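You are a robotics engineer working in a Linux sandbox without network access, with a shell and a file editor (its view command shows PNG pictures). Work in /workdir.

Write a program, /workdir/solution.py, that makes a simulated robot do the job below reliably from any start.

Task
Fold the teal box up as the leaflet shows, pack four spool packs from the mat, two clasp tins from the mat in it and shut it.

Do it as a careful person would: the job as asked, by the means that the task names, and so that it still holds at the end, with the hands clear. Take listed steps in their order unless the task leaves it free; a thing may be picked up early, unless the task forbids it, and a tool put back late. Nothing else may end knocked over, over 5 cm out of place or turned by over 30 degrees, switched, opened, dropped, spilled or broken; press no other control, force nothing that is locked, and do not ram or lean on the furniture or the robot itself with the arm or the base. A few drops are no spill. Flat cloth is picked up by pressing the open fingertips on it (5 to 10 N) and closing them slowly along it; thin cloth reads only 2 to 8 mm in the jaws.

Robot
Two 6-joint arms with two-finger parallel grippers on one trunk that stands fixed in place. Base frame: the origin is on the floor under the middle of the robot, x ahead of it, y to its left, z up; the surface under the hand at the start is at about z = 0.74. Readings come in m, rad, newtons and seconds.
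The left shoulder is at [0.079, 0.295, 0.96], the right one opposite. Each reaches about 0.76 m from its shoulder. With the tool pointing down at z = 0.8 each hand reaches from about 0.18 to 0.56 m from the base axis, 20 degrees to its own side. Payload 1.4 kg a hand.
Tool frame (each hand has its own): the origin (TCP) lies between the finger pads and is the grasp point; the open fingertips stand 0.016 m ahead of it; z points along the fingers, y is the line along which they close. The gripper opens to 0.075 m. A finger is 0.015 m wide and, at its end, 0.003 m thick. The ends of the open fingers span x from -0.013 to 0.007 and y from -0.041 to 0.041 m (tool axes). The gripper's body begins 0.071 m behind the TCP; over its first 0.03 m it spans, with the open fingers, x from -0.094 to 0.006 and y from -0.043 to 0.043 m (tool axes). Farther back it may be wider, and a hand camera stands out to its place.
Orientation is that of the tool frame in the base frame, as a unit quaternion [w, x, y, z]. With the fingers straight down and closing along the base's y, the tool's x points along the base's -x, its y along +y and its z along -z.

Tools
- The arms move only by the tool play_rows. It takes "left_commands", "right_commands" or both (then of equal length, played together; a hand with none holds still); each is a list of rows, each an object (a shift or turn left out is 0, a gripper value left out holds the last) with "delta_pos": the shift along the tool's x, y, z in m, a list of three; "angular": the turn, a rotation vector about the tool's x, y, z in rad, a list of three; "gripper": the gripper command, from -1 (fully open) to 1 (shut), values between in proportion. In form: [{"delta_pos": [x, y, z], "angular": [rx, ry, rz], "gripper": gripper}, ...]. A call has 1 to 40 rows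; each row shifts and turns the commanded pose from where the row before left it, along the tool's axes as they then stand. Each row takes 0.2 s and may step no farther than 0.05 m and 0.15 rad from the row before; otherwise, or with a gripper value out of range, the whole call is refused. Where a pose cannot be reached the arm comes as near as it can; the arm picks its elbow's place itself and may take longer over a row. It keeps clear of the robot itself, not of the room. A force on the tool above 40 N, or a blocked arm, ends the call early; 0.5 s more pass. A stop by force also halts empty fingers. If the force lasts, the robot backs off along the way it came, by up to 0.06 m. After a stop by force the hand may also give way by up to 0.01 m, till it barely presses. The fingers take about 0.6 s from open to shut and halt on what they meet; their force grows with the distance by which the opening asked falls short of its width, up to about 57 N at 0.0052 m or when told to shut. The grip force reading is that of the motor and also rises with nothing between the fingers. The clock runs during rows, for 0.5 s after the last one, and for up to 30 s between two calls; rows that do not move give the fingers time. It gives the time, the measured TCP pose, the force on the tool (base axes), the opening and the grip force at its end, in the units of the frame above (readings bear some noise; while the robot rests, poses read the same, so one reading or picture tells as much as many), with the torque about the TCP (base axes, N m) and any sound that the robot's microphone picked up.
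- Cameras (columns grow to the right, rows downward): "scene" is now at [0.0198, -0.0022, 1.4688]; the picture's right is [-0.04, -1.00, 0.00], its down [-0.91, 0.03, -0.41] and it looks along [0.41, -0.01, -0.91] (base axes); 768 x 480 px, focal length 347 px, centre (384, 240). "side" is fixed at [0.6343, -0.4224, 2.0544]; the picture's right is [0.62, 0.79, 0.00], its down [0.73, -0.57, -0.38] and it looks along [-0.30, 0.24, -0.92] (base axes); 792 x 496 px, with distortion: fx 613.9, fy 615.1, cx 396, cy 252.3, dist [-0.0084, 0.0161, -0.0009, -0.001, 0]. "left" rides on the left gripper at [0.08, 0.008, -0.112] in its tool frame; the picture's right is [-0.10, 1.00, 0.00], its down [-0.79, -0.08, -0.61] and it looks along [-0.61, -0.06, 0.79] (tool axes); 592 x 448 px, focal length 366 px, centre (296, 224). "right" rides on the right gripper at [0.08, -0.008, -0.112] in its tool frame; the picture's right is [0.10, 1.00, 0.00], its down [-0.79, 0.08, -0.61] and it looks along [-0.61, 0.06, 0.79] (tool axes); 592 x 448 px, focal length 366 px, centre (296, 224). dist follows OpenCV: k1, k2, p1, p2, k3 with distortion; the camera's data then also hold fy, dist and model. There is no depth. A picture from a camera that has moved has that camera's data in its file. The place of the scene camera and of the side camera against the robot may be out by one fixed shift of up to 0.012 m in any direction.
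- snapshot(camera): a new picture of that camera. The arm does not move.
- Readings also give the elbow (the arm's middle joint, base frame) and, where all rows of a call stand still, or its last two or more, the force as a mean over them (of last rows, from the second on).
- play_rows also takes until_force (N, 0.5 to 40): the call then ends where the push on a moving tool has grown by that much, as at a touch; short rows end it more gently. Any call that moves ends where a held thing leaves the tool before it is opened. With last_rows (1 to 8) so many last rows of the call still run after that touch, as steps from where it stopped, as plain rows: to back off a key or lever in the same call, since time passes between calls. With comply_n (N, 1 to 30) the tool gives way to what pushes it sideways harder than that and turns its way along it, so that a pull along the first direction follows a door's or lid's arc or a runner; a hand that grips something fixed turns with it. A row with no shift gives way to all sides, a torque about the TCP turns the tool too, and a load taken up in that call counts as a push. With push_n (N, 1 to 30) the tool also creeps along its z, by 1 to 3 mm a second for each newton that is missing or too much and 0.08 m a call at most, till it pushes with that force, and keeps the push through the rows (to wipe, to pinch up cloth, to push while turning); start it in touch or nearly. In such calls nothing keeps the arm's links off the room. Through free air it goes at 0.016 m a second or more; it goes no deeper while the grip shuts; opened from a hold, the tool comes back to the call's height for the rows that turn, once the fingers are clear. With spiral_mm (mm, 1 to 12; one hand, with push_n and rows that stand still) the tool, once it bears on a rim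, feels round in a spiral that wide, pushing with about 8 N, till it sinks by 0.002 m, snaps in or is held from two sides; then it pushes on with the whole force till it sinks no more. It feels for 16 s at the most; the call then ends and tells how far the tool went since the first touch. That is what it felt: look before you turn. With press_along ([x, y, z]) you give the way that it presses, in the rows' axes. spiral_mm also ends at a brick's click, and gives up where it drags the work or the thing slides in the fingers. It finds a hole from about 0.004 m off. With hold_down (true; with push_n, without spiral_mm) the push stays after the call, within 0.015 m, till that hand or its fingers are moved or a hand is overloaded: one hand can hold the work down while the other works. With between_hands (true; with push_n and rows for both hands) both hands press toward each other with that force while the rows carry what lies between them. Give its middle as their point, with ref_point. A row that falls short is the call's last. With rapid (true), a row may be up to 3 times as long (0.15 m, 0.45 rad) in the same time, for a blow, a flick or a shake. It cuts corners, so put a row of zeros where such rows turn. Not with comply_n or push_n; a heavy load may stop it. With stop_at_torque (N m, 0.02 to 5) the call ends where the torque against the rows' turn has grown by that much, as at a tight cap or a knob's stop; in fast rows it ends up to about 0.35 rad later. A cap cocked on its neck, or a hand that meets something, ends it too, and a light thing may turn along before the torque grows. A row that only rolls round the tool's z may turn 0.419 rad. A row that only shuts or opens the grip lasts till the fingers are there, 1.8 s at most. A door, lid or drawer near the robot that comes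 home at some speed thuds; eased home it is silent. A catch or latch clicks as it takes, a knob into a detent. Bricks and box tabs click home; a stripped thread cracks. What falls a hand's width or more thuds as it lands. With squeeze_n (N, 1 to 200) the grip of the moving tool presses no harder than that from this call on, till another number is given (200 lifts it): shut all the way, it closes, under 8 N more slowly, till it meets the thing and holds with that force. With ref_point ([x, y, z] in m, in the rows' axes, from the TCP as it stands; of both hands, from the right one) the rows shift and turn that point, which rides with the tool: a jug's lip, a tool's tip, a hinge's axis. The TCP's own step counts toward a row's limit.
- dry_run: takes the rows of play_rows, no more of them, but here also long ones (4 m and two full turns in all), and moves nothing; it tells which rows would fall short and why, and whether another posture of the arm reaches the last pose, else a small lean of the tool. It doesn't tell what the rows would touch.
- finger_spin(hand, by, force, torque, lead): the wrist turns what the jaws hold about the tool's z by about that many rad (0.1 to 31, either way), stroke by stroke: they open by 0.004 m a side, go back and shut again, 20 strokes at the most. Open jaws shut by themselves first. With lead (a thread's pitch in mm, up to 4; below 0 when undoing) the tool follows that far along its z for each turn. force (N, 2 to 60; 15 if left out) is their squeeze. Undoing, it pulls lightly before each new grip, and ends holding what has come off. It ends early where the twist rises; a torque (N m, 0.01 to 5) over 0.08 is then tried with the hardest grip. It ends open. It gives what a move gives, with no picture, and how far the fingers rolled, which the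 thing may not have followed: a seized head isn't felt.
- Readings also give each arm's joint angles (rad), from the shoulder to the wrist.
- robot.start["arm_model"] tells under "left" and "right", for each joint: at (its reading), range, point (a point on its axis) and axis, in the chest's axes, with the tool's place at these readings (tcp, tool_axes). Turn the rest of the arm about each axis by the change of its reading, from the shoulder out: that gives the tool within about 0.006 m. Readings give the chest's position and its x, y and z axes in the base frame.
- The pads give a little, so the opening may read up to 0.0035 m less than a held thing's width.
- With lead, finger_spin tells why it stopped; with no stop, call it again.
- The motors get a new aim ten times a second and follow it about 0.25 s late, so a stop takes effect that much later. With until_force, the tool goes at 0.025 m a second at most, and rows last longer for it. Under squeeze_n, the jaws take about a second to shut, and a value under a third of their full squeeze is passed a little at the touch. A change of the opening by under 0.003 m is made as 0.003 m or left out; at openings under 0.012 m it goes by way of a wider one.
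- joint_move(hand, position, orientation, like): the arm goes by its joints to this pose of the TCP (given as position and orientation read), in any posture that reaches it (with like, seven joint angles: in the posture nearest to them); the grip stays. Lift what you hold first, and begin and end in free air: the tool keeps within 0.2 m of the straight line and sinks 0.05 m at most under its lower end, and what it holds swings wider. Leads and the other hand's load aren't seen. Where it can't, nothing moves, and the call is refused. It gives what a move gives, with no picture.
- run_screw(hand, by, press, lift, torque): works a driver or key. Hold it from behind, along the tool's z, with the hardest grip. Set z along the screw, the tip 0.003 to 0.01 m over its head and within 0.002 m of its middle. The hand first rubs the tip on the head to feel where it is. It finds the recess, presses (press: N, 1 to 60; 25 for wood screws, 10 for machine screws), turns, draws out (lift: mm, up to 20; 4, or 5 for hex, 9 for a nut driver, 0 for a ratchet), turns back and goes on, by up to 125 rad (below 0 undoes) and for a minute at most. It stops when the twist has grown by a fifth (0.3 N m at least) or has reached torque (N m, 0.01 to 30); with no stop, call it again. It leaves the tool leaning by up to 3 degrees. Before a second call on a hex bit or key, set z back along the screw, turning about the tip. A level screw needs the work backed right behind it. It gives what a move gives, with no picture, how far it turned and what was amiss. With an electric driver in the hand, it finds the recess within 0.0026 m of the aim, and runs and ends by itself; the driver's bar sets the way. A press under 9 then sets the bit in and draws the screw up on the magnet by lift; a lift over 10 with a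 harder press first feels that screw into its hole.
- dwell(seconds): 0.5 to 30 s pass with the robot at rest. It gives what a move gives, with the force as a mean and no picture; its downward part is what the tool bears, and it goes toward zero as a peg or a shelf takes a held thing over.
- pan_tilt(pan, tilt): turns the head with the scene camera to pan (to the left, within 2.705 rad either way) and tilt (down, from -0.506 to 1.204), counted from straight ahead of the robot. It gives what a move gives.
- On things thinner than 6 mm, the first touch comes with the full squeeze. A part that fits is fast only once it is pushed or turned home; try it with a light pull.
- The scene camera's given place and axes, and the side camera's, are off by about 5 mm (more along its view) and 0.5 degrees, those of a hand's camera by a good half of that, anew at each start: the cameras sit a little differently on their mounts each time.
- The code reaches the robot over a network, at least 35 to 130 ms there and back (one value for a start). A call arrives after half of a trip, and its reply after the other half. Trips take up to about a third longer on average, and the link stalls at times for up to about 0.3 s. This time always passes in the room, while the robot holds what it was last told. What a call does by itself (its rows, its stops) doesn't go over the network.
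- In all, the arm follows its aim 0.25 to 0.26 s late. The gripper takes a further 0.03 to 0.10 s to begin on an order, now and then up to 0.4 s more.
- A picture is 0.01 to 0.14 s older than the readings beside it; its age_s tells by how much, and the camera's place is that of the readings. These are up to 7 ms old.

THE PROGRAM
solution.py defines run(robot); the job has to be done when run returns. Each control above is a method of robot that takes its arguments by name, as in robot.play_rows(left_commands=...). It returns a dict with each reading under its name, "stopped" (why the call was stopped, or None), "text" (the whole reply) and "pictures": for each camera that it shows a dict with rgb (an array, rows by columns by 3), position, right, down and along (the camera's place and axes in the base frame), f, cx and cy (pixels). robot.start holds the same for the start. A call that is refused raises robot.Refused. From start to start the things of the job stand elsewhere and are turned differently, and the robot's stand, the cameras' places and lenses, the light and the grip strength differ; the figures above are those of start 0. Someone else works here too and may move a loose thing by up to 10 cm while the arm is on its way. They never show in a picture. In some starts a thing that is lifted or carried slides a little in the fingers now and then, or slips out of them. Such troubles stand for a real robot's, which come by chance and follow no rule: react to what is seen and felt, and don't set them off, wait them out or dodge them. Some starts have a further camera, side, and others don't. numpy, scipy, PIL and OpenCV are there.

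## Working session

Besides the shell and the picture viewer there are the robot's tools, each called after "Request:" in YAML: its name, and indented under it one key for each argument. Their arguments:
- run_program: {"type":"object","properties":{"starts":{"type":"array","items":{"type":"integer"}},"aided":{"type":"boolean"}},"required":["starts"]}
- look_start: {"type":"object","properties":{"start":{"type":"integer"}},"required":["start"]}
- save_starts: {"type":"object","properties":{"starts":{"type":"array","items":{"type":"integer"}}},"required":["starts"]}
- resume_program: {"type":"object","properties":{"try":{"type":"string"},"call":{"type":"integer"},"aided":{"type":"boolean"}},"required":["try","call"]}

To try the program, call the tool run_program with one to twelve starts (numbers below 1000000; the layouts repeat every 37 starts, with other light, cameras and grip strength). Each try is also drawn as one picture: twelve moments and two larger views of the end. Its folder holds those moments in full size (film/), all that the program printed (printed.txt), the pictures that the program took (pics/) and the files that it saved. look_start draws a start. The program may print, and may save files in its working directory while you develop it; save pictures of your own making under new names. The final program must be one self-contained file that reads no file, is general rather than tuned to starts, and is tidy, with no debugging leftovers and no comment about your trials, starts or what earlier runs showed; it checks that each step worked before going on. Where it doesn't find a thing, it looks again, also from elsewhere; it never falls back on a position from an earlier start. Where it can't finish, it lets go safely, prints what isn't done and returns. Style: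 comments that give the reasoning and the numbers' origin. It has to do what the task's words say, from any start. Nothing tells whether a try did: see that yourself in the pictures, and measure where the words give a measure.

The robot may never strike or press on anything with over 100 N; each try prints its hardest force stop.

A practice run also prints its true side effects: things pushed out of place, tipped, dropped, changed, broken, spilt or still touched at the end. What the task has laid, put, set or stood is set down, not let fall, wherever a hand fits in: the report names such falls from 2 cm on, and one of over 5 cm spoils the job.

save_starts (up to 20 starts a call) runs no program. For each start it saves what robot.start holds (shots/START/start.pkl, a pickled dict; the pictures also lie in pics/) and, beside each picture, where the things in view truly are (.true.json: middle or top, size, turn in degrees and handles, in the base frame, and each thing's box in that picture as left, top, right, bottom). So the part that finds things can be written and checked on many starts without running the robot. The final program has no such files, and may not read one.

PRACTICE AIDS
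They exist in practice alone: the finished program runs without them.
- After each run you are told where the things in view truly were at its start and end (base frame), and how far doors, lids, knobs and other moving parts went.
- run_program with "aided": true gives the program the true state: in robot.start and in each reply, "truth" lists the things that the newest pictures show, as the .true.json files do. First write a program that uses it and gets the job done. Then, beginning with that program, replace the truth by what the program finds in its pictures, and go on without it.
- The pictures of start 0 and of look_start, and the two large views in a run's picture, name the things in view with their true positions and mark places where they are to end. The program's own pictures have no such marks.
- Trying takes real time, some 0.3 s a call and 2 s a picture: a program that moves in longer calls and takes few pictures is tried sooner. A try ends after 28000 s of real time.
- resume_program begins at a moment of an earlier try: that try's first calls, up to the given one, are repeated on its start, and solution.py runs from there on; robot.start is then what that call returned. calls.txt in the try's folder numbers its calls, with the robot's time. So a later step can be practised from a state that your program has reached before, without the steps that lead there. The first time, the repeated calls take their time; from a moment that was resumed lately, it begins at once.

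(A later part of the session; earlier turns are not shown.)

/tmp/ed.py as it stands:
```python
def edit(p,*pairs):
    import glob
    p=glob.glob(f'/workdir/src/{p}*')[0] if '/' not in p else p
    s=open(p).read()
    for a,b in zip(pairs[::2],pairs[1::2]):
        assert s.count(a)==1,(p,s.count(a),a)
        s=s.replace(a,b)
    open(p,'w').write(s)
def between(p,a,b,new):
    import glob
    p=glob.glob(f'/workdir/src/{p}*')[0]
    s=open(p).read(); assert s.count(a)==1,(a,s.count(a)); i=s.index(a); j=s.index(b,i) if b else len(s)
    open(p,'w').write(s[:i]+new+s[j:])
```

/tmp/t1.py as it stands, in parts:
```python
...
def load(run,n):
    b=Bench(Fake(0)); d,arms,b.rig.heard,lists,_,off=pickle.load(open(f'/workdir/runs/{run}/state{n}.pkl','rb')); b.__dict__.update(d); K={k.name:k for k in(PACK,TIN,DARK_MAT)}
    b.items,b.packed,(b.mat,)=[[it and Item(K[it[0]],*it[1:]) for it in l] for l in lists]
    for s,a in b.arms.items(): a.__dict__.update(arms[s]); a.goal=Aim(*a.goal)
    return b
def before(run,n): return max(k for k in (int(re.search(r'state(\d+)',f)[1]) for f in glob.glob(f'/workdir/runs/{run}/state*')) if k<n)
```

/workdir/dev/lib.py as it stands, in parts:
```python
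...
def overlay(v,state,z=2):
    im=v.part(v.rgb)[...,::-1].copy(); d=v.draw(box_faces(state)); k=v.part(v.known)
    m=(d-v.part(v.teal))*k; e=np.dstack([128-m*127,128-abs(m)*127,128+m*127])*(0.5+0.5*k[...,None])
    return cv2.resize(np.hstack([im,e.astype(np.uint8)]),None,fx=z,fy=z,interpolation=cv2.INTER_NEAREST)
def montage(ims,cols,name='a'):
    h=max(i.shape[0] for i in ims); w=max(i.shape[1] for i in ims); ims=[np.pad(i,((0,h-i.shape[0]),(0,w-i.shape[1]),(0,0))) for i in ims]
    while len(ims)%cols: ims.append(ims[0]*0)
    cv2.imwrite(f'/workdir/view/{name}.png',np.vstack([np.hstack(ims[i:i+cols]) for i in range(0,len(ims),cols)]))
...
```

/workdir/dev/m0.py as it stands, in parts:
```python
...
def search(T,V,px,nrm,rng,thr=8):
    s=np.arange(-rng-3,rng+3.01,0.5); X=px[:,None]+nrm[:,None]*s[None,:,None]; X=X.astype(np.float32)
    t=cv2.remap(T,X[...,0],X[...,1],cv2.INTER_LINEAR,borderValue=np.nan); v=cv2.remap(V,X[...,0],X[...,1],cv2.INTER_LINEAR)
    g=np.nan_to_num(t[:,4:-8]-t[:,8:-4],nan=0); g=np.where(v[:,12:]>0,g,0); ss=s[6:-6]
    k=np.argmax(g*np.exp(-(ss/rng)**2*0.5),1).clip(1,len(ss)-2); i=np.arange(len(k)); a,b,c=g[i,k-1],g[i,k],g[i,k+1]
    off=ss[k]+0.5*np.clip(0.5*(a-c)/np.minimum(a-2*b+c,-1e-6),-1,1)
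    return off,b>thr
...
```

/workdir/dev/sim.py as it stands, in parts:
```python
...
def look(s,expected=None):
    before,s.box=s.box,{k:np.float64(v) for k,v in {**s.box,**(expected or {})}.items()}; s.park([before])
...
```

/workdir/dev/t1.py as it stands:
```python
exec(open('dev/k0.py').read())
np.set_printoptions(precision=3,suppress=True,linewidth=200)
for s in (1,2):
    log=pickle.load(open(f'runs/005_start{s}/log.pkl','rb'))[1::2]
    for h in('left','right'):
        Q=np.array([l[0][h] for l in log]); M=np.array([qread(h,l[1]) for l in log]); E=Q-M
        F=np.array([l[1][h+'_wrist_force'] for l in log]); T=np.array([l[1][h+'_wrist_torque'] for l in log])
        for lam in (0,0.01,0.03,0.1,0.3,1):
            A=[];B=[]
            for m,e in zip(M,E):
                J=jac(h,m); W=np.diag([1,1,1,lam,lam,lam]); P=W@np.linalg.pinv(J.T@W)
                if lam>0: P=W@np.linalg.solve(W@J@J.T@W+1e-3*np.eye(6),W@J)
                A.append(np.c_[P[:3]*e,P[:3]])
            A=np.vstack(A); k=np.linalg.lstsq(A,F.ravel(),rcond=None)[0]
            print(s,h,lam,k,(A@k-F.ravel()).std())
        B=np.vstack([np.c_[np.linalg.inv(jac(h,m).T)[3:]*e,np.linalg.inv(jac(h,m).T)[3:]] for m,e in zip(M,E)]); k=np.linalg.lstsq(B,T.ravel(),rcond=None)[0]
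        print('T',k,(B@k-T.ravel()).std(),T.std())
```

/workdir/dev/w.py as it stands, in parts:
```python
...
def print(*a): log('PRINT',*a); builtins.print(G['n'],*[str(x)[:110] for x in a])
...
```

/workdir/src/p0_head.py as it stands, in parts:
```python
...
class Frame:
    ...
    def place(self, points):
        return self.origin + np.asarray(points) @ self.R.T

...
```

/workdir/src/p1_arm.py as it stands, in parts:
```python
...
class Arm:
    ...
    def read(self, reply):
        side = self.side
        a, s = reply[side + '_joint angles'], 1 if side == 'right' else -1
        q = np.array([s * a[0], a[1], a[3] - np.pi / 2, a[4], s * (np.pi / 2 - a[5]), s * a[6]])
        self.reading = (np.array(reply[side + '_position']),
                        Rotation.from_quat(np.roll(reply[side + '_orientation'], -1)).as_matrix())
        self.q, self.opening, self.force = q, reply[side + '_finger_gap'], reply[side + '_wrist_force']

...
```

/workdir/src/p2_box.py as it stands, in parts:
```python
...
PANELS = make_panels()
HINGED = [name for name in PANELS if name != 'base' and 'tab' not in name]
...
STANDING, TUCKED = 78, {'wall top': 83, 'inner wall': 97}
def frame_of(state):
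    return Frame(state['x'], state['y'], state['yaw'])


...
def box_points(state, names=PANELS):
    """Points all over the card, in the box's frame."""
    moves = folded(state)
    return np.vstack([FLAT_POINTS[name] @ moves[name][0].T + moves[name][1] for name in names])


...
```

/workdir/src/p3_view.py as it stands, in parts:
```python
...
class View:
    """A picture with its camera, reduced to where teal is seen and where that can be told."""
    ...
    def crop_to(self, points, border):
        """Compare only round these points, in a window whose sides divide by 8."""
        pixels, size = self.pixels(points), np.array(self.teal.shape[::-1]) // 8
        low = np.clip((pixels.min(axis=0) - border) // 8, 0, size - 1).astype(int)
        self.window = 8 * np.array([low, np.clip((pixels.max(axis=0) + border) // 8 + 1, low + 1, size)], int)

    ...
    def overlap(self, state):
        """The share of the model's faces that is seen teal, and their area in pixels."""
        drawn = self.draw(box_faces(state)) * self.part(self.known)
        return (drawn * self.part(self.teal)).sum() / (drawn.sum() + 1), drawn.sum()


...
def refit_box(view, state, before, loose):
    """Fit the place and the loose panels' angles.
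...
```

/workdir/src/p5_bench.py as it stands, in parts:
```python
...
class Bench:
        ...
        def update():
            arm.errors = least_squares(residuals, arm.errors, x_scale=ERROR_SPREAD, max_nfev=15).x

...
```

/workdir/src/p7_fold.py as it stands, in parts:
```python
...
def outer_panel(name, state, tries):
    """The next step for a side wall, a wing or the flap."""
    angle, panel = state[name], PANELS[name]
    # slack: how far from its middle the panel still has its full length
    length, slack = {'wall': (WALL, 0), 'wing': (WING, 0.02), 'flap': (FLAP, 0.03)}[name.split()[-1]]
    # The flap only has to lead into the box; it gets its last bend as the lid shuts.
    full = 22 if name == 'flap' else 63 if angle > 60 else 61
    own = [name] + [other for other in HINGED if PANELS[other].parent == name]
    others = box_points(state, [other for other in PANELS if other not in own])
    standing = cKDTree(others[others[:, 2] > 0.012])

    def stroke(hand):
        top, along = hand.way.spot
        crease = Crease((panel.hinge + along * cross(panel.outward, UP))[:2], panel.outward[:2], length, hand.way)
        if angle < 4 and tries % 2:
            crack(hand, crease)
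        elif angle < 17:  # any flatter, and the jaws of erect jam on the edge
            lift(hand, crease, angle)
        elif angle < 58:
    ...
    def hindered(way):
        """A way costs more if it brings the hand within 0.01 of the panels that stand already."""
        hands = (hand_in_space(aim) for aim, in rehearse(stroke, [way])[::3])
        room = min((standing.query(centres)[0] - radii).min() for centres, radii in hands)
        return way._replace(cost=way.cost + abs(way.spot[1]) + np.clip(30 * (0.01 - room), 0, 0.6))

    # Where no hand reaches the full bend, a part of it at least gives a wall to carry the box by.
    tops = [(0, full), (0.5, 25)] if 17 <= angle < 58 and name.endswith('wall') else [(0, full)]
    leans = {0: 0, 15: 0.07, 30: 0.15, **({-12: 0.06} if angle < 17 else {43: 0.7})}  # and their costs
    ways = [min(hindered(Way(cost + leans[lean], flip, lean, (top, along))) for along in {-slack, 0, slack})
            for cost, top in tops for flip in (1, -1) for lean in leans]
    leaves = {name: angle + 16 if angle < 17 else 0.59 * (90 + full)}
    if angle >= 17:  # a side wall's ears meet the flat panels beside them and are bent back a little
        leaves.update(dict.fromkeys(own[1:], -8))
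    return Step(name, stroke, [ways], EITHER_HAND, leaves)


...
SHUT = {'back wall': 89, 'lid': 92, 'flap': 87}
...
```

```bash
cd /workdir && cat dev/w.py; cat /tmp/t1.py; cat dev/sim.py; cat dev/simall.sh; cat dev/lib.py; cat dev/st.sh
```

```text
# ---- development wrapper (never part of the final program)
import pickle,sys,time,glob,traceback,builtins
np.set_printoptions(precision=3,suppress=True,linewidth=250)
RESUME=None; STOP=None; FIRST=None; CAP=4200
LOGF=open('log.txt','a'); G={'n':0,'stage':0,'last':{},'t0':time.time(),'steps':[],'off':None,'known':{}}
def log(*a): builtins.print(*a,file=LOGF,flush=True)
def print(*a): log('PRINT',*a); builtins.print(G['n'],*[str(x)[:110] for x in a])
AB={'far wall':'fW','near wall':'nW','far front ear':'ffe','near front ear':'nfe','far back ear':'fbe','near back ear':'nbe','front wall':'FW','wall top':'wt','inner wall':'iw','back wall':'BW','lid':'lid','flap':'fl','far wing':'fg','near wing':'ng'}
def truth():
    T={t['name'][9:]:t for t in G['last'].get('truth',[]) if t['name'].startswith('teal box')}; s={}
    for k,t in T.items():
        if k=='': s.update(x=t['centre'][0],y=t['centre'][1],yaw=t['yaw']%360-180,tilt=t.get('tilt',0))
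        elif 'now' in t: s[k.replace('left side','far wall').replace('right side','near wall').replace('left','far').replace('right','near').replace('lid w','w').replace('lid f','f')]=t['now']
    for k,v in s.items(): G['known'][k]=v
    return {**{k:v for k,v in G['known'].items() if k in AB},**s}
def show(s):
    if not s: return ''
    return ('[%.0f %.0f %.0f%s] '%(s['x']*1e3,s['y']*1e3,s['yaw'],' T%d'%s['tilt'] if s.get('tilt') else '') if 'x' in s else '')+' '.join('%s=%.0f'%(a,s[k]) for k,a in AB.items() if abs(s.get(k,0))>1.5)
class Spy:
    def __init__(s,r): s.r=r; s.start=r.start; s.Refused=r.Refused; G['last']=r.start
    def __getattr__(s,k):
        def f(**kw):
            G['n']+=1
            try: r=getattr(s.r,k)(**kw)
            except s.Refused as e: log(G['n'],'REFUSED',k,str(e)[:200]); raise
            G['last']={**G['last'],**r}; truth()
            if r.get('stopped') or r.get('heard'): log(G['n'],'   !',r.get('stopped'),r.get('heard'))
            return r
        return f
def wrap(cls,name):
    def deco(g):
        f=getattr(cls,name); setattr(cls,name,lambda *a,**k:g(f,*a,**k))
    return deco
@wrap(Rig,'play')
def _(f,rig,steps,**o):
    fr=sys._getframe(2); names=[]
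    while fr and len(names)<2:
        if fr.f_code.co_name not in('<lambda>','_','go','swing','lead'): names.append('%s:%d'%(fr.f_code.co_name,fr.f_lineno))
        fr=fr.f_back
    try: f(rig,steps,**o)
    finally:
        b=G['bench']; out=[]; R=frame_of(b.box).R if b.box else np.eye(3)
        for side in steps:
            a=rig.arms[side]; p=a.pose().p; t=frame_of(b.box).local(p) if b.box else p
            lag=(np.linalg.norm(a.commanded[0]-a.reading[0])*1e3,np.linalg.norm(rotvec(a.commanded[1]@a.reading[1].T))*100)
            out.append(('lag%.0f/%.0f '%lag if lag[0]>60 or lag[1]>20 else '')+'%s(%s) e(%s) g%.1f/%.0f F(%s)'%(side[0].upper(),*(' '.join('%.0f'%x for x in v) for v in(t*1e3,(p-a.goal.p)@R*1e3)),a.opening*1e3,G['last'][side+'_gripper_force'],' '.join('%.0f'%x for x in np.array(G['last'][side+'_wrist_force'])@R)))
        log(G['n'],'%.0fs'%G['last'].get('clock',0),'<'.join(names),*out,show(truth()) if not names[0].startswith('travel') else '')
def save(b):
    d={k:v for k,v in b.__dict__.items() if k not in('robot','rig','arms','items','packed','mat','misses')}
    flat=lambda it:it and (it.kind.name,)+tuple(it[1:])
    arms={s:{k:(tuple(v) if isinstance(v,Aim) else v) for k,v in a.__dict__.items()} for s,a in b.arms.items()}
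    pickle.dump((d,arms,b.rig.heard,[list(map(flat,l)) for l in(b.items,b.packed,[b.mat])],G['stage'],G['off']),open('state%d.pkl'%G['n'],'wb'))
def restore(b,file):
    d,arms,b.rig.heard,lists,G['stage'],G['off']=pickle.load(open(file,'rb')); b.__dict__.update(d); K={k.name:k for k in(PACK,TIN,DARK_MAT)}
    b.items,b.packed,(b.mat,)=[[it and Item(K[it[0]],*it[1:]) for it in l] for l in lists]
    for s,a in b.arms.items(): a.__dict__.update(arms[s]); a.goal=Aim(*a.goal)
@wrap(Bench,'look')
def _(f,b,expected=None):
    t0=time.time(); before=b.box; v=f(b,expected); T=truth(); d={}
    if 'x' in T:
        if G['off'] is None: G['off']={k:b.box[k]-T[k] for k in('x','y','yaw')}
        d={k:b.box[k]-T[k]-G['off'].get(k,0) for k in T if k in b.box}
    log(G['n'],'LOOK',show(b.box),'| err',show(d),'| items',len(b.items),len(b.packed),'ov %.2f'%v.overlap(b.box)[0],'%.0fs/%.0fs'%(time.time()-t0,time.time()-G['t0']))
    if b.packed or G['stage']==7:
        log('   est',[(i.kind.name[0],round(i.x*1e3),round(i.y*1e3),round(i.yaw)) for i in b.items])
        if 'x' in T: log('   true',[(t['name'][0],*(round(float(x)*1e3) for x in frame_of(T).local(np.array([*t['centre'][:2],t['foot_top_z'][0]]))),round((t['yaw']-T['yaw']+90)%180-90),t.get('tilt')) for t in G['last']['truth'] if t['name'] in('spool pack','clasp tin')])
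    pickle.dump((b.box,T,G['off'],dict(before=before,expected=expected,png=cv2.imencode('.png',v.rgb)[1],known=cv2.imencode('.png',v.known.astype(np.uint8))[1],f=v.f,centre=v.centre,place=v.place,axes=v.axes)),open('look%d.pkl'%G['n'],'wb')); save(b); return v
@wrap(Bench,'calibrate')
def _(f,b,arm):
    r=f(b,arm); log('CAL',arm.side,r,np.degrees(arm.errors[:6]).round(1),(arm.errors[6:9]*1e3).round(1)); return r
def perform(b,step,choice,wary,f=perform):
    if time.time()-G['t0']>CAP: raise GiveUp('time cap')
    log('STEP',step.name,'m=%.2f s=%.2f'%(choice.margin,choice.score),'/'.join('%s%+d,%d'%(c[0],w.flip,w.lean) for c,w in zip(choice.cast,choice.ways)),show(step.leaves))
    r=f(b,step,choice,wary); G['steps'].append(AB.get(step.name,step.name[0])+('%.0f'%b.box[step.name] if step.name in b.box else '')); return r
def move_item(b,t,wary,f=move_item):
    if time.time()-G['t0']>CAP+300: raise GiveUp('time cap')
    log('ITEM',t.start.item.kind.name,t.side,t.lean,'s=%.2f'%t.score,np.array(t.start.item[1:]),t.start.heading,'->',np.array(t.end.item[1:]),t.end.heading); G['steps'].append('i'+t.side[0]); f(b,t,wary)
def run(robot):
    G['bench']=b=Bench(Spy(robot))
    if RESUME:
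        key=(round(robot.start['clock'])); 
        for run_,n in RESUME:
            restore(b,glob.glob(f'/workdir/runs/{run_}*/state{n}.pkl')[0]); G['n']=n
    try:
        for G['stage'] in range(G['stage'] if FIRST is None else FIRST,len(STAGES) if STOP is None else STOP):
            log('STAGE',STAGES[G['stage']].__name__); STAGES[G['stage']](b)
        print('DONE')
    except (GiveUp,Setback,robot.Refused) as reason:
        b.back_off(); print(f'Not done: {reason}.')
    except Exception:
        log(traceback.format_exc()); builtins.print(traceback.format_exc()[-400:])
    log('STEPS',*G['steps']); builtins.print(*G['steps'],'|',show(b.box),'%.0fs'%(time.time()-G['t0']))
import sys,re,glob
src=open('/workdir/dev/sim.py').read().split("if __name__")[0]; exec(src)
def load(run,n):
    b=Bench(Fake(0)); d,arms,b.rig.heard,lists,_,off=pickle.load(open(f'/workdir/runs/{run}/state{n}.pkl','rb')); b.__dict__.update(d); K={k.name:k for k in(PACK,TIN,DARK_MAT)}
    b.items,b.packed,(b.mat,)=[[it and Item(K[it[0]],*it[1:]) for it in l] for l in lists]
    for s,a in b.arms.items(): a.__dict__.update(arms[s]); a.goal=Aim(*a.goal)
    return b
def before(run,n): return max(k for k in (int(re.search(r'state(\d+)',f)[1]) for f in glob.glob(f'/workdir/runs/{run}/state*')) if k<n)
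# planner check: ideal arms, a box that does what each step expects
import sys,os
os.environ['OMP_NUM_THREADS']=os.environ['OPENBLAS_NUM_THREADS']='1'
exec(open('/workdir/dev/lib.py').read()); exec(compile(open('/workdir/src/p9_main.py').read(),'p9_main.py','exec'))
cv2.setNumThreads(1)
class Fake:
    class Refused(Exception): pass
    def __init__(s,n): s.start=pickle.load(open(f'/workdir/shots/{n}/start.pkl','rb'))
S={}
def play(self,steps,carrying=False,**o):
    n=max(map(len,steps.values())); S['rows']+=n; S['calls']+=(n+39)//40
    for k in range(n):
        for side,own in steps.items(): self.arms[side].row(*own[min(k,len(own)-1)])
        if k%3==0 or k==n-1:
            d=apart(*(arm_balls(s,a.q_sent,a.gap) for s,a in self.arms.items())); S['arms']=min(S['arms'],d)
            S['slack']=min(S['slack'],*(joint_slack(self.arms[s].q_wanted) for s in steps))
    for side in steps:
        a=self.arms[side]; a.q=a.q_wanted.copy(); a.opening=a.gap
        if o.get('squeeze_n')==20 and a.gap==0: S['held']=S['kind'].width-0.001
        if S.get('held'):
            if a.gap==0: a.opening=S['held']
            else: S['held']=0
    if S['step'] in('inner wall','tabs'): self.heard+='click'
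Rig.play=play; Rig.sync=lambda s,side:None; Arm.links=lambda s:s.q
Bench.find_items=lambda s,v:None; arrived=lambda b,v,p,l:l; Bench.box_shift=lambda s:0; Bench.picture=lambda s,c:None; Bench.hand_view=lambda s,*a:None
real_pin=pinpoint
def look(s,expected=None):
    before,s.box=s.box,{k:np.float64(v) for k,v in {**s.box,**(expected or {})}.items()}; s.park([before])
Bench.look=look
def travel(s,side,q,gap=None,states=(),wanted=0.02,f=Bench.travel):
    swing=s.rig.swing
    def spy(routes,gap=None):
        arm=s.arms[side]; card=cKDTree(frame_of(s.box).place(box_points(s.box))); last=arm.q_wanted; m=1
        for q in routes[side]:
            for b in np.linspace(last,q,12):
                c,r=hand_in_space(arm.tips_at(b)._replace(gap=max(arm.gap,gap or 0))); m=min(m,(np.minimum(s.room(c),card.query(c)[0])-r).min())
            last=q
        S['free']=min(S['free'],m); swing(routes,gap)
    s.rig.swing=spy; f(s,side,q,gap,states,wanted); s.rig.swing=swing
Bench.travel=travel
def fresh(name): S.update(step=name,arms=1,slack=1,free=1,t=time.process_time())
def report(text):
    bad=S['arms']<0.003 or S['slack']<0.0 or S['free']<0.004
    S['log'].append(f"{'!!' if bad else '  '} {text} arms {S['arms']*1e3:.0f} slack {S['slack']:.2f} free {S['free']*1e3:.0f} plan {S['t']-S['t0']:.1f}s run {time.process_time()-S['t']:.1f}s"); S['t0']=time.process_time()
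real_perform=perform
def perform(bench,step,choice,wary):
    fresh(step.name); r=real_perform(bench,step,choice,wary); b=bench.box; S['n'][step.name in('carry','drag')]+=1
    if step.name not in('carry','drag'): S['worst']=min(S['worst'],(round(float(choice.margin),2),step.name))
    report(f"{step.name:14s} m={choice.margin:.2f} s={choice.score:.2f} {'/'.join(f'{c[0]}{w.flip:+d},{w.lean}' for c,w in zip(choice.cast,choice.ways))} box({b['x']*1e3:.0f} {b['y']*1e3:.0f} {b['yaw']:.0f})"); return r
real_move=move_item
def move_item(bench,t,wary):
    global pinpoint
    fresh('item'); S['kind']=t.start.item.kind; pinpoint=lambda v,item,w:(item,1)
    try: real_move(bench,t,wary)
    finally: pinpoint=real_pin
    bench.items.remove(t.start.item); S['n'][2]+=t.end.item.foot!=BOARD
    if t.end.item.foot!=BOARD: bench.items.append(t.end.item)
    report(f"{t.start.item.kind.name} {t.side} lean {t.lean} s={t.score:.2f} m={t.start.margin:.2f}/{t.end.margin:.2f} ({t.start.item.x*1e3:.0f} {t.start.item.y*1e3:.0f})->({t.end.item.x*1e3:.0f} {t.end.item.y*1e3:.0f}){' relay' if t.end.item.foot!=BOARD else ''}")
def setup(n):
    S.update(rows=0,calls=0,log=[],n=[0,0,0],worst=(9,''),t0=time.process_time()); fresh('')
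    b=Bench(Fake(n)); T=things(n); g=lambda k:[t for t in T if t['name']==k]; t=g('teal box')[0]
    for a in b.arms.values(): a.errors=USUAL_ERRORS.copy()
    b.box={**dict.fromkeys(HINGED,0),'x':t['centre'][0],'y':t['centre'][1],'yaw':t['yaw']%360-180}
    F=pickle.load(open('/workdir/dev/furniture.pkl','rb'))[n]; b.edge,b.leaflet=F[:2]
    m=true_mat(T); b.mat=Item(DARK_MAT,*m['centre'][:2],m['yaw'],0)
    b.items=[Item(k,*t['centre'][:2],t['yaw']%180,MAT) for k,_ in ORDER for t in g(k.name)]
    b.rig.swing({side:[PARKED[side]] for side in SIDES}); return b
def go(n):
    b=setup(n); res='ok'; t0=time.process_time()
    try:
        for st in STAGES[2:]: st(b)
    except (GiveUp,Setback) as e: res='FAIL '+str(e)
    open(f'/tmp/w/sim{n}.txt','w').write('\n'.join(S['log'])+'\n')
    print(n,res,'edge %.3f'%b.edge,'steps,slides,relays',S['n'],'worst',S['worst'],'bad',sum(l[0]=='!' for l in S['log']),'rows',S['rows'],'cpu %.0f'%(time.process_time()-t0),flush=True)
if __name__=='__main__':
    for n in sys.argv[1:]: go(int(n))
#!/bin/bash
cd /workdir; python3 dev/sim.py $(seq 0 2 36) > /tmp/w/simA.txt 2>&1 &
python3 dev/sim.py $(seq 1 2 36) > /tmp/w/simB.txt 2>&1; wait
import glob,json,pickle,time,sys,os
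for f in sorted(glob.glob('/workdir/src/p[0-8]*.py')): exec(compile(open(f).read(),f,'exec'))
np.set_printoptions(precision=3,suppress=True,linewidth=200)
def load(f):
    c=json.load(open(f[:-4]+'.json')); c['rgb']=cv2.imread(f)[...,::-1].copy(); return c
def overlay(v,state,z=2):
    im=v.part(v.rgb)[...,::-1].copy(); d=v.draw(box_faces(state)); k=v.part(v.known)
    m=(d-v.part(v.teal))*k; e=np.dstack([128-m*127,128-abs(m)*127,128+m*127])*(0.5+0.5*k[...,None])
    return cv2.resize(np.hstack([im,e.astype(np.uint8)]),None,fx=z,fy=z,interpolation=cv2.INTER_NEAREST)
def montage(ims,cols,name='a'):
    h=max(i.shape[0] for i in ims); w=max(i.shape[1] for i in ims); ims=[np.pad(i,((0,h-i.shape[0]),(0,w-i.shape[1]),(0,0))) for i in ims]
    while len(ims)%cols: ims.append(ims[0]*0)
    cv2.imwrite(f'/workdir/view/{name}.png',np.vstack([np.hstack(ims[i:i+cols]) for i in range(0,len(ims),cols)]))
fmt=lambda s:' '.join(f"{k}={v*1000:.1f}" if k in 'xy' else f"{''.join(w[:2] for w in k.split())}={v:.1f}" for k,v in s.items())
def things(n):
    th={}
    for f in glob.glob(f'/workdir/shots/{n}/pics/*.true.json'):
        for t in json.load(open(f))['things']: th[t['name'],tuple(t.get('centre',t.get('top',[])))]=t
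    return list(th.values())
def true_mat(T):
    m=[t for t in T if t['name']=='mat']
    if m: return m[0]
    P=np.array([t['centre'][:2] for t in T if t['name'] in('spool pack','clasp tin')]); d=np.linalg.svd(P-P.mean(0))[2][0]
    return {'centre':list(P.mean(0)),'yaw':bearing(d)+90,'size':[0.176,0.27]}
#!/bin/bash
# st.sh run step nth [drop-regex]: the log of the nth step of that name
awk -v s="STEP $2" -v k=$3 'index($0,"STEP ")==1||index($0,"ITEM ")==1{on=0} index($0,s)==1{n++; if(n==k)on=1} on' /workdir/runs/$1/log.txt | grep -v -E "^[0-9]+ [0-9]+s travel" | sed -E "s/^([0-9]+) [0-9]+s ([a-z_]+):[0-9]+<[a-zA-Z_<>]+:[0-9]+/\1 \2/; s/ stroke//; s/\| items.*//; s/ (${4:-fW|nW|ffe|nfe|fbe|nbe})=[0-9-]+//g" | cut -c1-${W:-150}
```

```bash
cd /workdir && cat > /tmp/t4.py <<'E'
exec(open('/tmp/t1.py').read())
b=load('106_start0',before('106_start0',750))
for st,over in(('flap',{'far wing':90,'near wing':86}),('near wing',{'far wing':90,'flap':0}),('far wing',{'near wing':86,'flap':0}),('far wing',{'near wing':0,'flap':0})):
  for ang in(0,25,70):
    s={**b.box,**over,st:ang}
    t=time.time(); step=outer_panel(st,s,0); print(st,ang,'%.1fs'%(time.time()-t),' '.join('%+d,%d,%.0f:%.2f'%(w.flip,w.lean,w.spot[1]*1e3,w.cost) for w in step.ways[0][:8]))
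b=load('106_start0',before('106_start0',150))
for ang in (0,25,70):
  s={**b.box,'near wall':ang,'far wall':87}
  step=outer_panel('near wall',s,0); print('near wall',ang,' '.join('%+d,%d,%.0f:%.2f'%(w.flip,w.lean,w.spot[0],w.cost) for w in step.ways[0]))
E
python3 /tmp/t4.py
```

```text
flap 0 0.1s +1,0,30:0.03 +1,15,0:0.07 +1,30,0:0.15 +1,-12,30:0.17 -1,0,-30:0.03 -1,15,0:0.07 -1,30,0:0.15 -1,-12,-30:0.09
flap 25 0.1s +1,0,0:0.00 +1,15,0:0.07 +1,30,0:0.15 +1,43,0:0.70 -1,0,0:0.00 -1,15,0:0.07 -1,30,0:0.15 -1,43,0:0.70
flap 70 0.1s +1,0,0:0.00 +1,15,0:0.07 +1,30,0:0.15 +1,43,0:0.70 -1,0,0:0.00 -1,15,0:0.07 -1,30,0:0.15 -1,43,0:0.70
near wing 0 0.1s +1,0,0:0.00 +1,15,0:0.07 +1,30,-20:0.17 +1,-12,0:0.06 -1,0,0:0.00 -1,15,0:0.07 -1,30,0:0.15 -1,-12,0:0.06
near wing 25 0.1s +1,0,0:0.02 +1,15,-20:0.25 +1,30,-20:0.51 +1,43,-20:1.06 -1,0,0:0.02 -1,15,20:0.25 -1,30,20:0.51 -1,43,-20:0.92
near wing 70 0.1s +1,0,-20:0.10 +1,15,-20:0.27 +1,30,20:0.64 +1,43,-20:1.16 -1,0,20:0.10 -1,15,20:0.37 -1,30,20:0.64 -1,43,-20:1.00
far wing 0 0.1s +1,0,0:0.00 +1,15,0:0.07 +1,30,0:0.15 +1,-12,0:0.06 -1,0,0:0.00 -1,15,0:0.07 -1,30,20:0.17 -1,-12,0:0.06
far wing 25 0.1s +1,0,0:0.00 +1,15,-20:0.19 +1,30,-20:0.45 +1,43,20:0.86 -1,0,0:0.00 -1,15,20:0.16 -1,30,20:0.45 -1,43,20:0.98
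far wing 70 0.1s +1,0,-20:0.08 +1,15,-20:0.31 +1,30,-20:0.56 +1,43,20:0.93 -1,0,20:0.09 -1,15,20:0.25 -1,30,-20:0.57 -1,43,20:1.07
far wing 0 0.1s +1,0,0:0.00 +1,15,0:0.07 +1,30,0:0.15 +1,-12,0:0.06 -1,0,0:0.00 -1,15,0:0.07 -1,30,20:0.17 -1,-12,0:0.06
far wing 25 0.1s +1,0,0:0.00 +1,15,0:0.07 +1,30,0:0.15 +1,43,0:0.70 -1,0,0:0.00 -1,15,0:0.07 -1,30,20:0.17 -1,43,20:0.94
far wing 70 0.1s +1,0,0:0.00 +1,15,0:0.07 +1,30,0:0.15 +1,43,0:0.70 -1,0,0:0.00 -1,15,0:0.07 -1,30,20:0.17 -1,43,20:0.94
near wall 0 +1,0,61:0.00 +1,15,61:0.07 +1,30,61:0.15 +1,-12,61:0.06 -1,0,61:0.00 -1,15,61:0.07 -1,30,61:0.15 -1,-12,61:0.06
near wall 25 +1,0,61:0.15 +1,15,61:0.24 +1,30,61:0.44 +1,43,61:0.87 -1,0,61:0.15 -1,15,61:0.24 -1,30,61:0.44 -1,43,61:0.87 +1,0,25:0.50 +1,15,25:0.57 +1,30,25:0.65 +1,43,25:1.20 -1,0,25:0.50 -1,15,25:0.57 -1,30,25:0.65 -1,43,25:1.20
near wall 70 +1,0,63:0.37 +1,15,63:0.40 +1,30,63:0.53 +1,43,63:1.04 -1,0,63:0.37 -1,15,63:0.40 -1,30,63:0.53 -1,43,63:1.04
```

```bash
cd /workdir && python3 - <<'E'
exec(open('/tmp/ed.py').read())
edit('p7','''        """A way costs more if it brings the hand within 0.01 of the panels that stand already."""
''','''        """A way costs more if it brings the hand within 0.01 of the panels that stand already on the lid."""
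''','''    own = [name] + [other for other in HINGED if PANELS[other].parent == name]
    others = box_points(state, [other for other in PANELS if other not in own])
    standing = cKDTree(others[others[:, 2] > 0.012])
''','''    others = box_points(state, [other for other in PANELS if other != name])
    standing = cKDTree(others[(others[:, 2] > 0.012) & bool(slack)])
''','''        leaves.update(dict.fromkeys(own[1:], -8))
''','''        leaves.update({ear: -8 for ear in HINGED if PANELS[ear].parent == name})
''')
E
python3 /tmp/t4.py | tail -4; ls runs | tail -15; ls runs/106_start0 | head -80 | tr '\n' ' '
```

```text
far wing 70 0.1s +1,0,0:0.00 +1,15,0:0.07 +1,30,0:0.15 +1,43,0:0.70 -1,0,0:0.00 -1,15,0:0.07 -1,30,20:0.17 -1,43,20:0.94
near wall 0 +1,0,61:0.00 +1,15,61:0.07 +1,30,61:0.15 +1,-12,61:0.06 -1,0,61:0.00 -1,15,61:0.07 -1,30,61:0.15 -1,-12,61:0.06
near wall 25 +1,0,61:0.00 +1,15,61:0.07 +1,30,61:0.15 +1,43,61:0.70 -1,0,61:0.00 -1,15,61:0.07 -1,30,61:0.15 -1,43,61:0.70 +1,0,25:0.50 +1,15,25:0.57 +1,30,25:0.65 +1,43,25:1.20 -1,0,25:0.50 -1,15,25:0.57 -1,30,25:0.65 -1,43,25:1.20
near wall 70 +1,0,63:0.00 +1,15,63:0.07 +1,30,63:0.15 +1,43,63:0.70 -1,0,63:0.00 -1,15,63:0.07 -1,30,63:0.15 -1,43,63:0.70
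103_start0
104_start0
105_start4
106_start0
106_start13
106_start40
106_start41
106_start43
106_start44
106_start57
106_start59
106_start63
106_start66
106_start68
106_start9
calls.txt film film.png log.txt look1012.pkl look1047.pkl look1055.pkl look1061.pkl look1067.pkl look107.pkl look1072.pkl look118.pkl look127.pkl look138.pkl look149.pkl look159.pkl look168.pkl look185.pkl look202.pkl look211.pkl look228.pkl look237.pkl look254.pkl look263.pkl look289.pkl look315.pkl look324.pkl look351.pkl look360.pkl look38.pkl look386.pkl look409.pkl look432.pkl look441.pkl look464.pkl look473.pkl look496.pkl look519.pkl look528.pkl look566.pkl look607.pkl look628.pkl look640.pkl look651.pkl look663.pkl look674.pkl look685.pkl look694.pkl look705.pkl look714.pkl look725.pkl look734.pkl look74.pkl look745.pkl look756.pkl look767.pkl look777.pkl look788.pkl look797.pkl look814.pkl look828.pkl look849.pkl look85.pkl look863.pkl look877.pkl look891.pkl look905.pkl look919.pkl look933.pkl look96.pkl look968.pkl look977.pkl pics printed.txt solution.py state1012.pkl state1047.pkl state1055.pkl state1061.pkl state1067.pkl 
```

```bash
cd /workdir && (dev/simall.sh > /dev/null 2>&1 &) ; cat > /tmp/t5.py <<'E'
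exec(open('/workdir/dev/lib.py').read()); import re
cv2.setNumThreads(1)
def view_of(L):
    rgb=cv2.imdecode(L['png'],1); v=View({'rgb':rgb,'f':L['f'],'cx':L['centre'][0]+0.5,'cy':L['centre'][1]+0.5,'position':L['place'],'right':L['axes'][:,0],'down':L['axes'][:,1],'along':L['axes'][:,2]})
    v.known=cv2.imdecode(L['known'],0).astype(np.float32); return v
if __name__=='__main__':
  FIX={**dict.fromkeys([n for n in HINGED if 'ear' in n or n in('near wall','far wall','front wall')],89.5),**TUCKED,'near wing':89,'far wing':89}
  loose=['back wall','lid','flap']
  for run in sys.argv[1:]:
    prev=None
    for n in sorted(int(re.search(r'look(\d+)',f)[1]) for f in glob.glob(f'/workdir/runs/{run}/look*.pkl')):
        est,T,off,L=pickle.load(open(f'/workdir/runs/{run}/look{n}.pkl','rb'))
        ex=L['expected'] or {}
        if 'lid' in ex and 'x' in T:
            before={**L['before'],**FIX} if prev is None else {**prev,**{k:L['before'][k] for k in('x','y','yaw')}}
            if ex['lid']>50: ex=SHUT
            v=view_of(L); t=time.time(); s=refit_box(v,{**before,**ex},{k:before[k] for k in ex if k in loose},loose); prev=s
            f=lambda s:' '.join('%.0f'%s.get(k,-99) for k in loose)
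            print(run,n,'true',f(T),'wings %.0f %.0f'%(T['near wing'],T['far wing']),'| old',f(est),'| new',f(s),'dxy %.0f %.0f %.1f'%tuple((s[k]-T[k]-off[k])*m for k,m in(('x',1e3),('y',1e3),('yaw',1))),'ov %.2f %d'%v.overlap(s),'%.1fs'%(time.time()-t))
E
python3 /tmp/t5.py $(cd runs; ls -d 106_*)
```

```text
106_start0 814 true 34 -0 61 wings 88 91 | old 32 0 62 | new 32 0 63 dxy 2 -0 0.7 ov 0.96 15086 2.0s
106_start0 968 true 48 51 1 wings 88 88 | old 21 78 -7 | new 36 55 31 dxy 3 18 0.8 ov 0.74 7100 2.1s
106_start0 1012 true 41 51 -6 wings 89 88 | old 28 67 -11 | new 91 13 -13 dxy 8 -61 12.5 ov 0.72 3758 2.2s
106_start0 1047 true 41 51 -6 wings 88 86 | old 75 11 5 | new 74 36 25 dxy 5 -54 -1.8 ov 0.68 2837 1.9s
106_start13 626 true 34 -0 59 wings 90 91 | old 30 4 59 | new 31 2 62 dxy 0 -0 0.3 ov 0.98 11483 2.4s
106_start13 785 true 52 57 0 wings 90 91 | old 103 62 102 | new 42 -4 60 dxy -12 61 8.2 ov 0.64 6564 2.0s
106_start40 799 true 35 -0 61 wings 89 90 | old 32 1 63 | new 32 2 62 dxy -0 -1 -0.2 ov 0.98 15498 2.1s
106_start40 989 true 52 54 -6 wings 89 89 | old 22 84 -13 | new 42 56 17 dxy 3 18 -3.2 ov 0.76 5670 1.8s
106_start40 1032 true 52 54 -6 wings 87 86 | old 71 32 0 | new 77 102 43 dxy 2 -9 0.4 ov 0.80 4049 1.7s
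106_start40 1067 true 52 54 -6 wings 88 86 | old 83 14 15 | new 76 106 17 dxy 5 -14 1.2 ov 0.80 4007 1.7s
106_start41 717 true 36 -0 56 wings 90 83 | old 28 6 57 | new 40 -3 58 dxy -1 -1 -0.2 ov 0.96 18180 1.8s
106_start41 937 true 44 20 -4 wings 90 80 | old 14 48 16 | new 45 18 8 dxy 0 0 -0.9 ov 0.96 9640 1.6s
106_start41 972 true 44 20 -5 wings 90 79 | old 19 43 7 | new 42 22 2 dxy 0 -0 -0.6 ov 0.95 9604 1.6s
106_start41 1015 true 44 20 -5 wings 90 78 | old 16 45 0 | new 48 14 -10 dxy 1 -1 -1.3 ov 0.95 9079 1.7s
106_start41 1050 true 74 19 -6 wings 90 78 | old 9 41 0 | new 42 20 -10 dxy 1 1 -0.4 ov 0.96 9067 2.2s
106_start41 1093 true 61 19 -5 wings 90 77 | old 12 56 -8 | new 41 20 -2 dxy 2 1 -0.1 ov 0.96 7547 1.9s
106_start41 1145 true 62 19 -5 wings 89 77 | old 20 36 47 | new 42 19 -7 dxy 2 1 -0.5 ov 0.96 7221 2.0s
106_start41 1180 true 75 20 -6 wings 89 77 | old 4 37 95 | new 39 25 -12 dxy 2 1 0.2 ov 0.95 7076 2.1s
106_start57 735 true 36 -0 55 wings 88 84 | old 33 2 57 | new 37 -3 57 dxy -1 -1 -0.2 ov 0.97 15271 2.3s
106_start57 933 true 44 20 -3 wings 88 81 | old 15 51 -17 | new 51 10 0 dxy -0 -1 -1.3 ov 0.96 9808 2.0s
106_start57 968 true 74 20 -3 wings 88 79 | old 16 43 15 | new 47 14 0 dxy 2 -0 -0.9 ov 0.97 9622 1.9s
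106_start57 1003 true 74 19 -3 wings 88 78 | old 15 43 -0 | new 42 19 -6 dxy 2 -1 0.1 ov 0.96 9201 2.0s
106_start57 1038 true 74 20 -4 wings 88 78 | old 16 46 5 | new 45 18 -3 dxy 3 -0 0.2 ov 0.97 8849 1.9s
106_start57 1073 true 62 19 -4 wings 88 77 | old 14 42 11 | new 43 19 -4 dxy 3 -0 -0.6 ov 0.97 8579 2.0s
106_start57 1117 true 61 19 -3 wings 88 77 | old 16 46 -7 | new 49 11 -10 dxy 1 -0 -0.6 ov 0.96 8829 2.0s
106_start57 1161 true 73 19 -3 wings 88 76 | old 15 50 -3 | new 43 20 -15 dxy 2 -0 -0.4 ov 0.97 8260 2.1s
106_start57 1205 true 73 20 -3 wings 88 76 | old 16 50 -2 | new 43 19 -12 dxy 1 0 -0.4 ov 0.97 8193 2.3s
106_start57 1240 true 60 20 -3 wings 88 76 | old 15 51 -12 | new 44 19 -5 dxy 2 -0 -0.7 ov 0.97 8105 2.1s
106_start57 1285 true 75 25 -5 wings 88 75 | old 15 47 15 | new 43 20 -5 dxy 3 0 -0.0 ov 0.97 8304 2.1s
106_start68 740 true 36 -0 54 wings 89 85 | old 28 6 51 | new 33 3 53 dxy 0 -2 0.2 ov 0.98 16641 2.2s
106_start68 1116 true 52 55 -1 wings 89 88 | old -4 106 4 | new 26 70 17 dxy 6 33 -4.2 ov 0.69 5943 2.3s
106_start68 1151 true 52 55 -6 wings 89 88 | old 66 39 71 | new 81 40 17 dxy 8 -46 -0.9 ov 0.75 3058 2.1s
106_start68 1186 true 52 55 -6 wings 88 87 | old 80 23 40 | new 75 104 15 dxy 5 -17 0.4 ov 0.79 3880 2.0s
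106_start68 1221 true 52 55 -6 wings 87 86 | old 79 24 17 | new 79 100 50 dxy 4 -5 0.8 ov 0.80 3675 2.0s
```

```bash
cd /workdir && cat > /tmp/t6.py <<'E'
exec(open('/tmp/t5.py').read().split("if __name__")[0])
ims=[]
for run,n in (('106_start0',968),('106_start13',785),('106_start40',989),('106_start68',1116)):
    est,T,off,L=pickle.load(open(f'/workdir/runs/{run}/look{n}.pkl','rb'))
    s={**est,**{k:T[k]+off.get(k,0) for k in T if k in est}}
    v=view_of(L); v.crop_to(frame_of(s).place(box_points(s)),40); ims.append(overlay(v,s,2)); print(fmt(s),T.get('tilt'),v.overlap(s))
montage(ims,1)
E
python3 /tmp/t6.py
```

```text
frwa=89.5 wato=80.5 inwa=98.6 bawa=48.4 li=50.8 fl=1.1 newa=89.7 nefrea=89.6 nebaea=88.6 newi=88.1 fawa=90.3 fafrea=89.6 fabaea=89.2 fawi=88.3 x=365.5 y=-221.7 ya=-5.6 0 (np.float32(0.77527577), np.float32(7101.855))
frwa=89.5 wato=81.9 inwa=97.2 bawa=52.4 li=56.9 fl=0.5 newa=91.2 nefrea=89.6 nebaea=89.5 newi=90.1 fawa=88.7 fafrea=89.6 fabaea=89.5 fawi=90.6 x=446.6 y=-317.9 ya=8.1 0 (np.float32(0.75381243), np.float32(7640.3413))
frwa=89.6 wato=79.8 inwa=99.3 bawa=51.5 li=53.5 fl=-6.1 newa=89.4 nefrea=89.6 nebaea=88.6 newi=88.8 fawa=89.3 fafrea=89.6 fabaea=88.4 fawi=89.2 x=381.4 y=-194.8 ya=-4.4 0 (np.float32(0.8025342), np.float32(5718.6587))
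frwa=89.5 wato=80.6 inwa=98.5 bawa=52.1 li=54.9 fl=-0.8 newa=89.2 nefrea=89.6 nebaea=88.6 newi=89.0 fawa=89.2 fafrea=89.6 fabaea=88.2 fawi=87.9 x=389.8 y=-207.3 ya=-4.1 0 (np.float32(0.75018024), np.float32(5874.8745))
```

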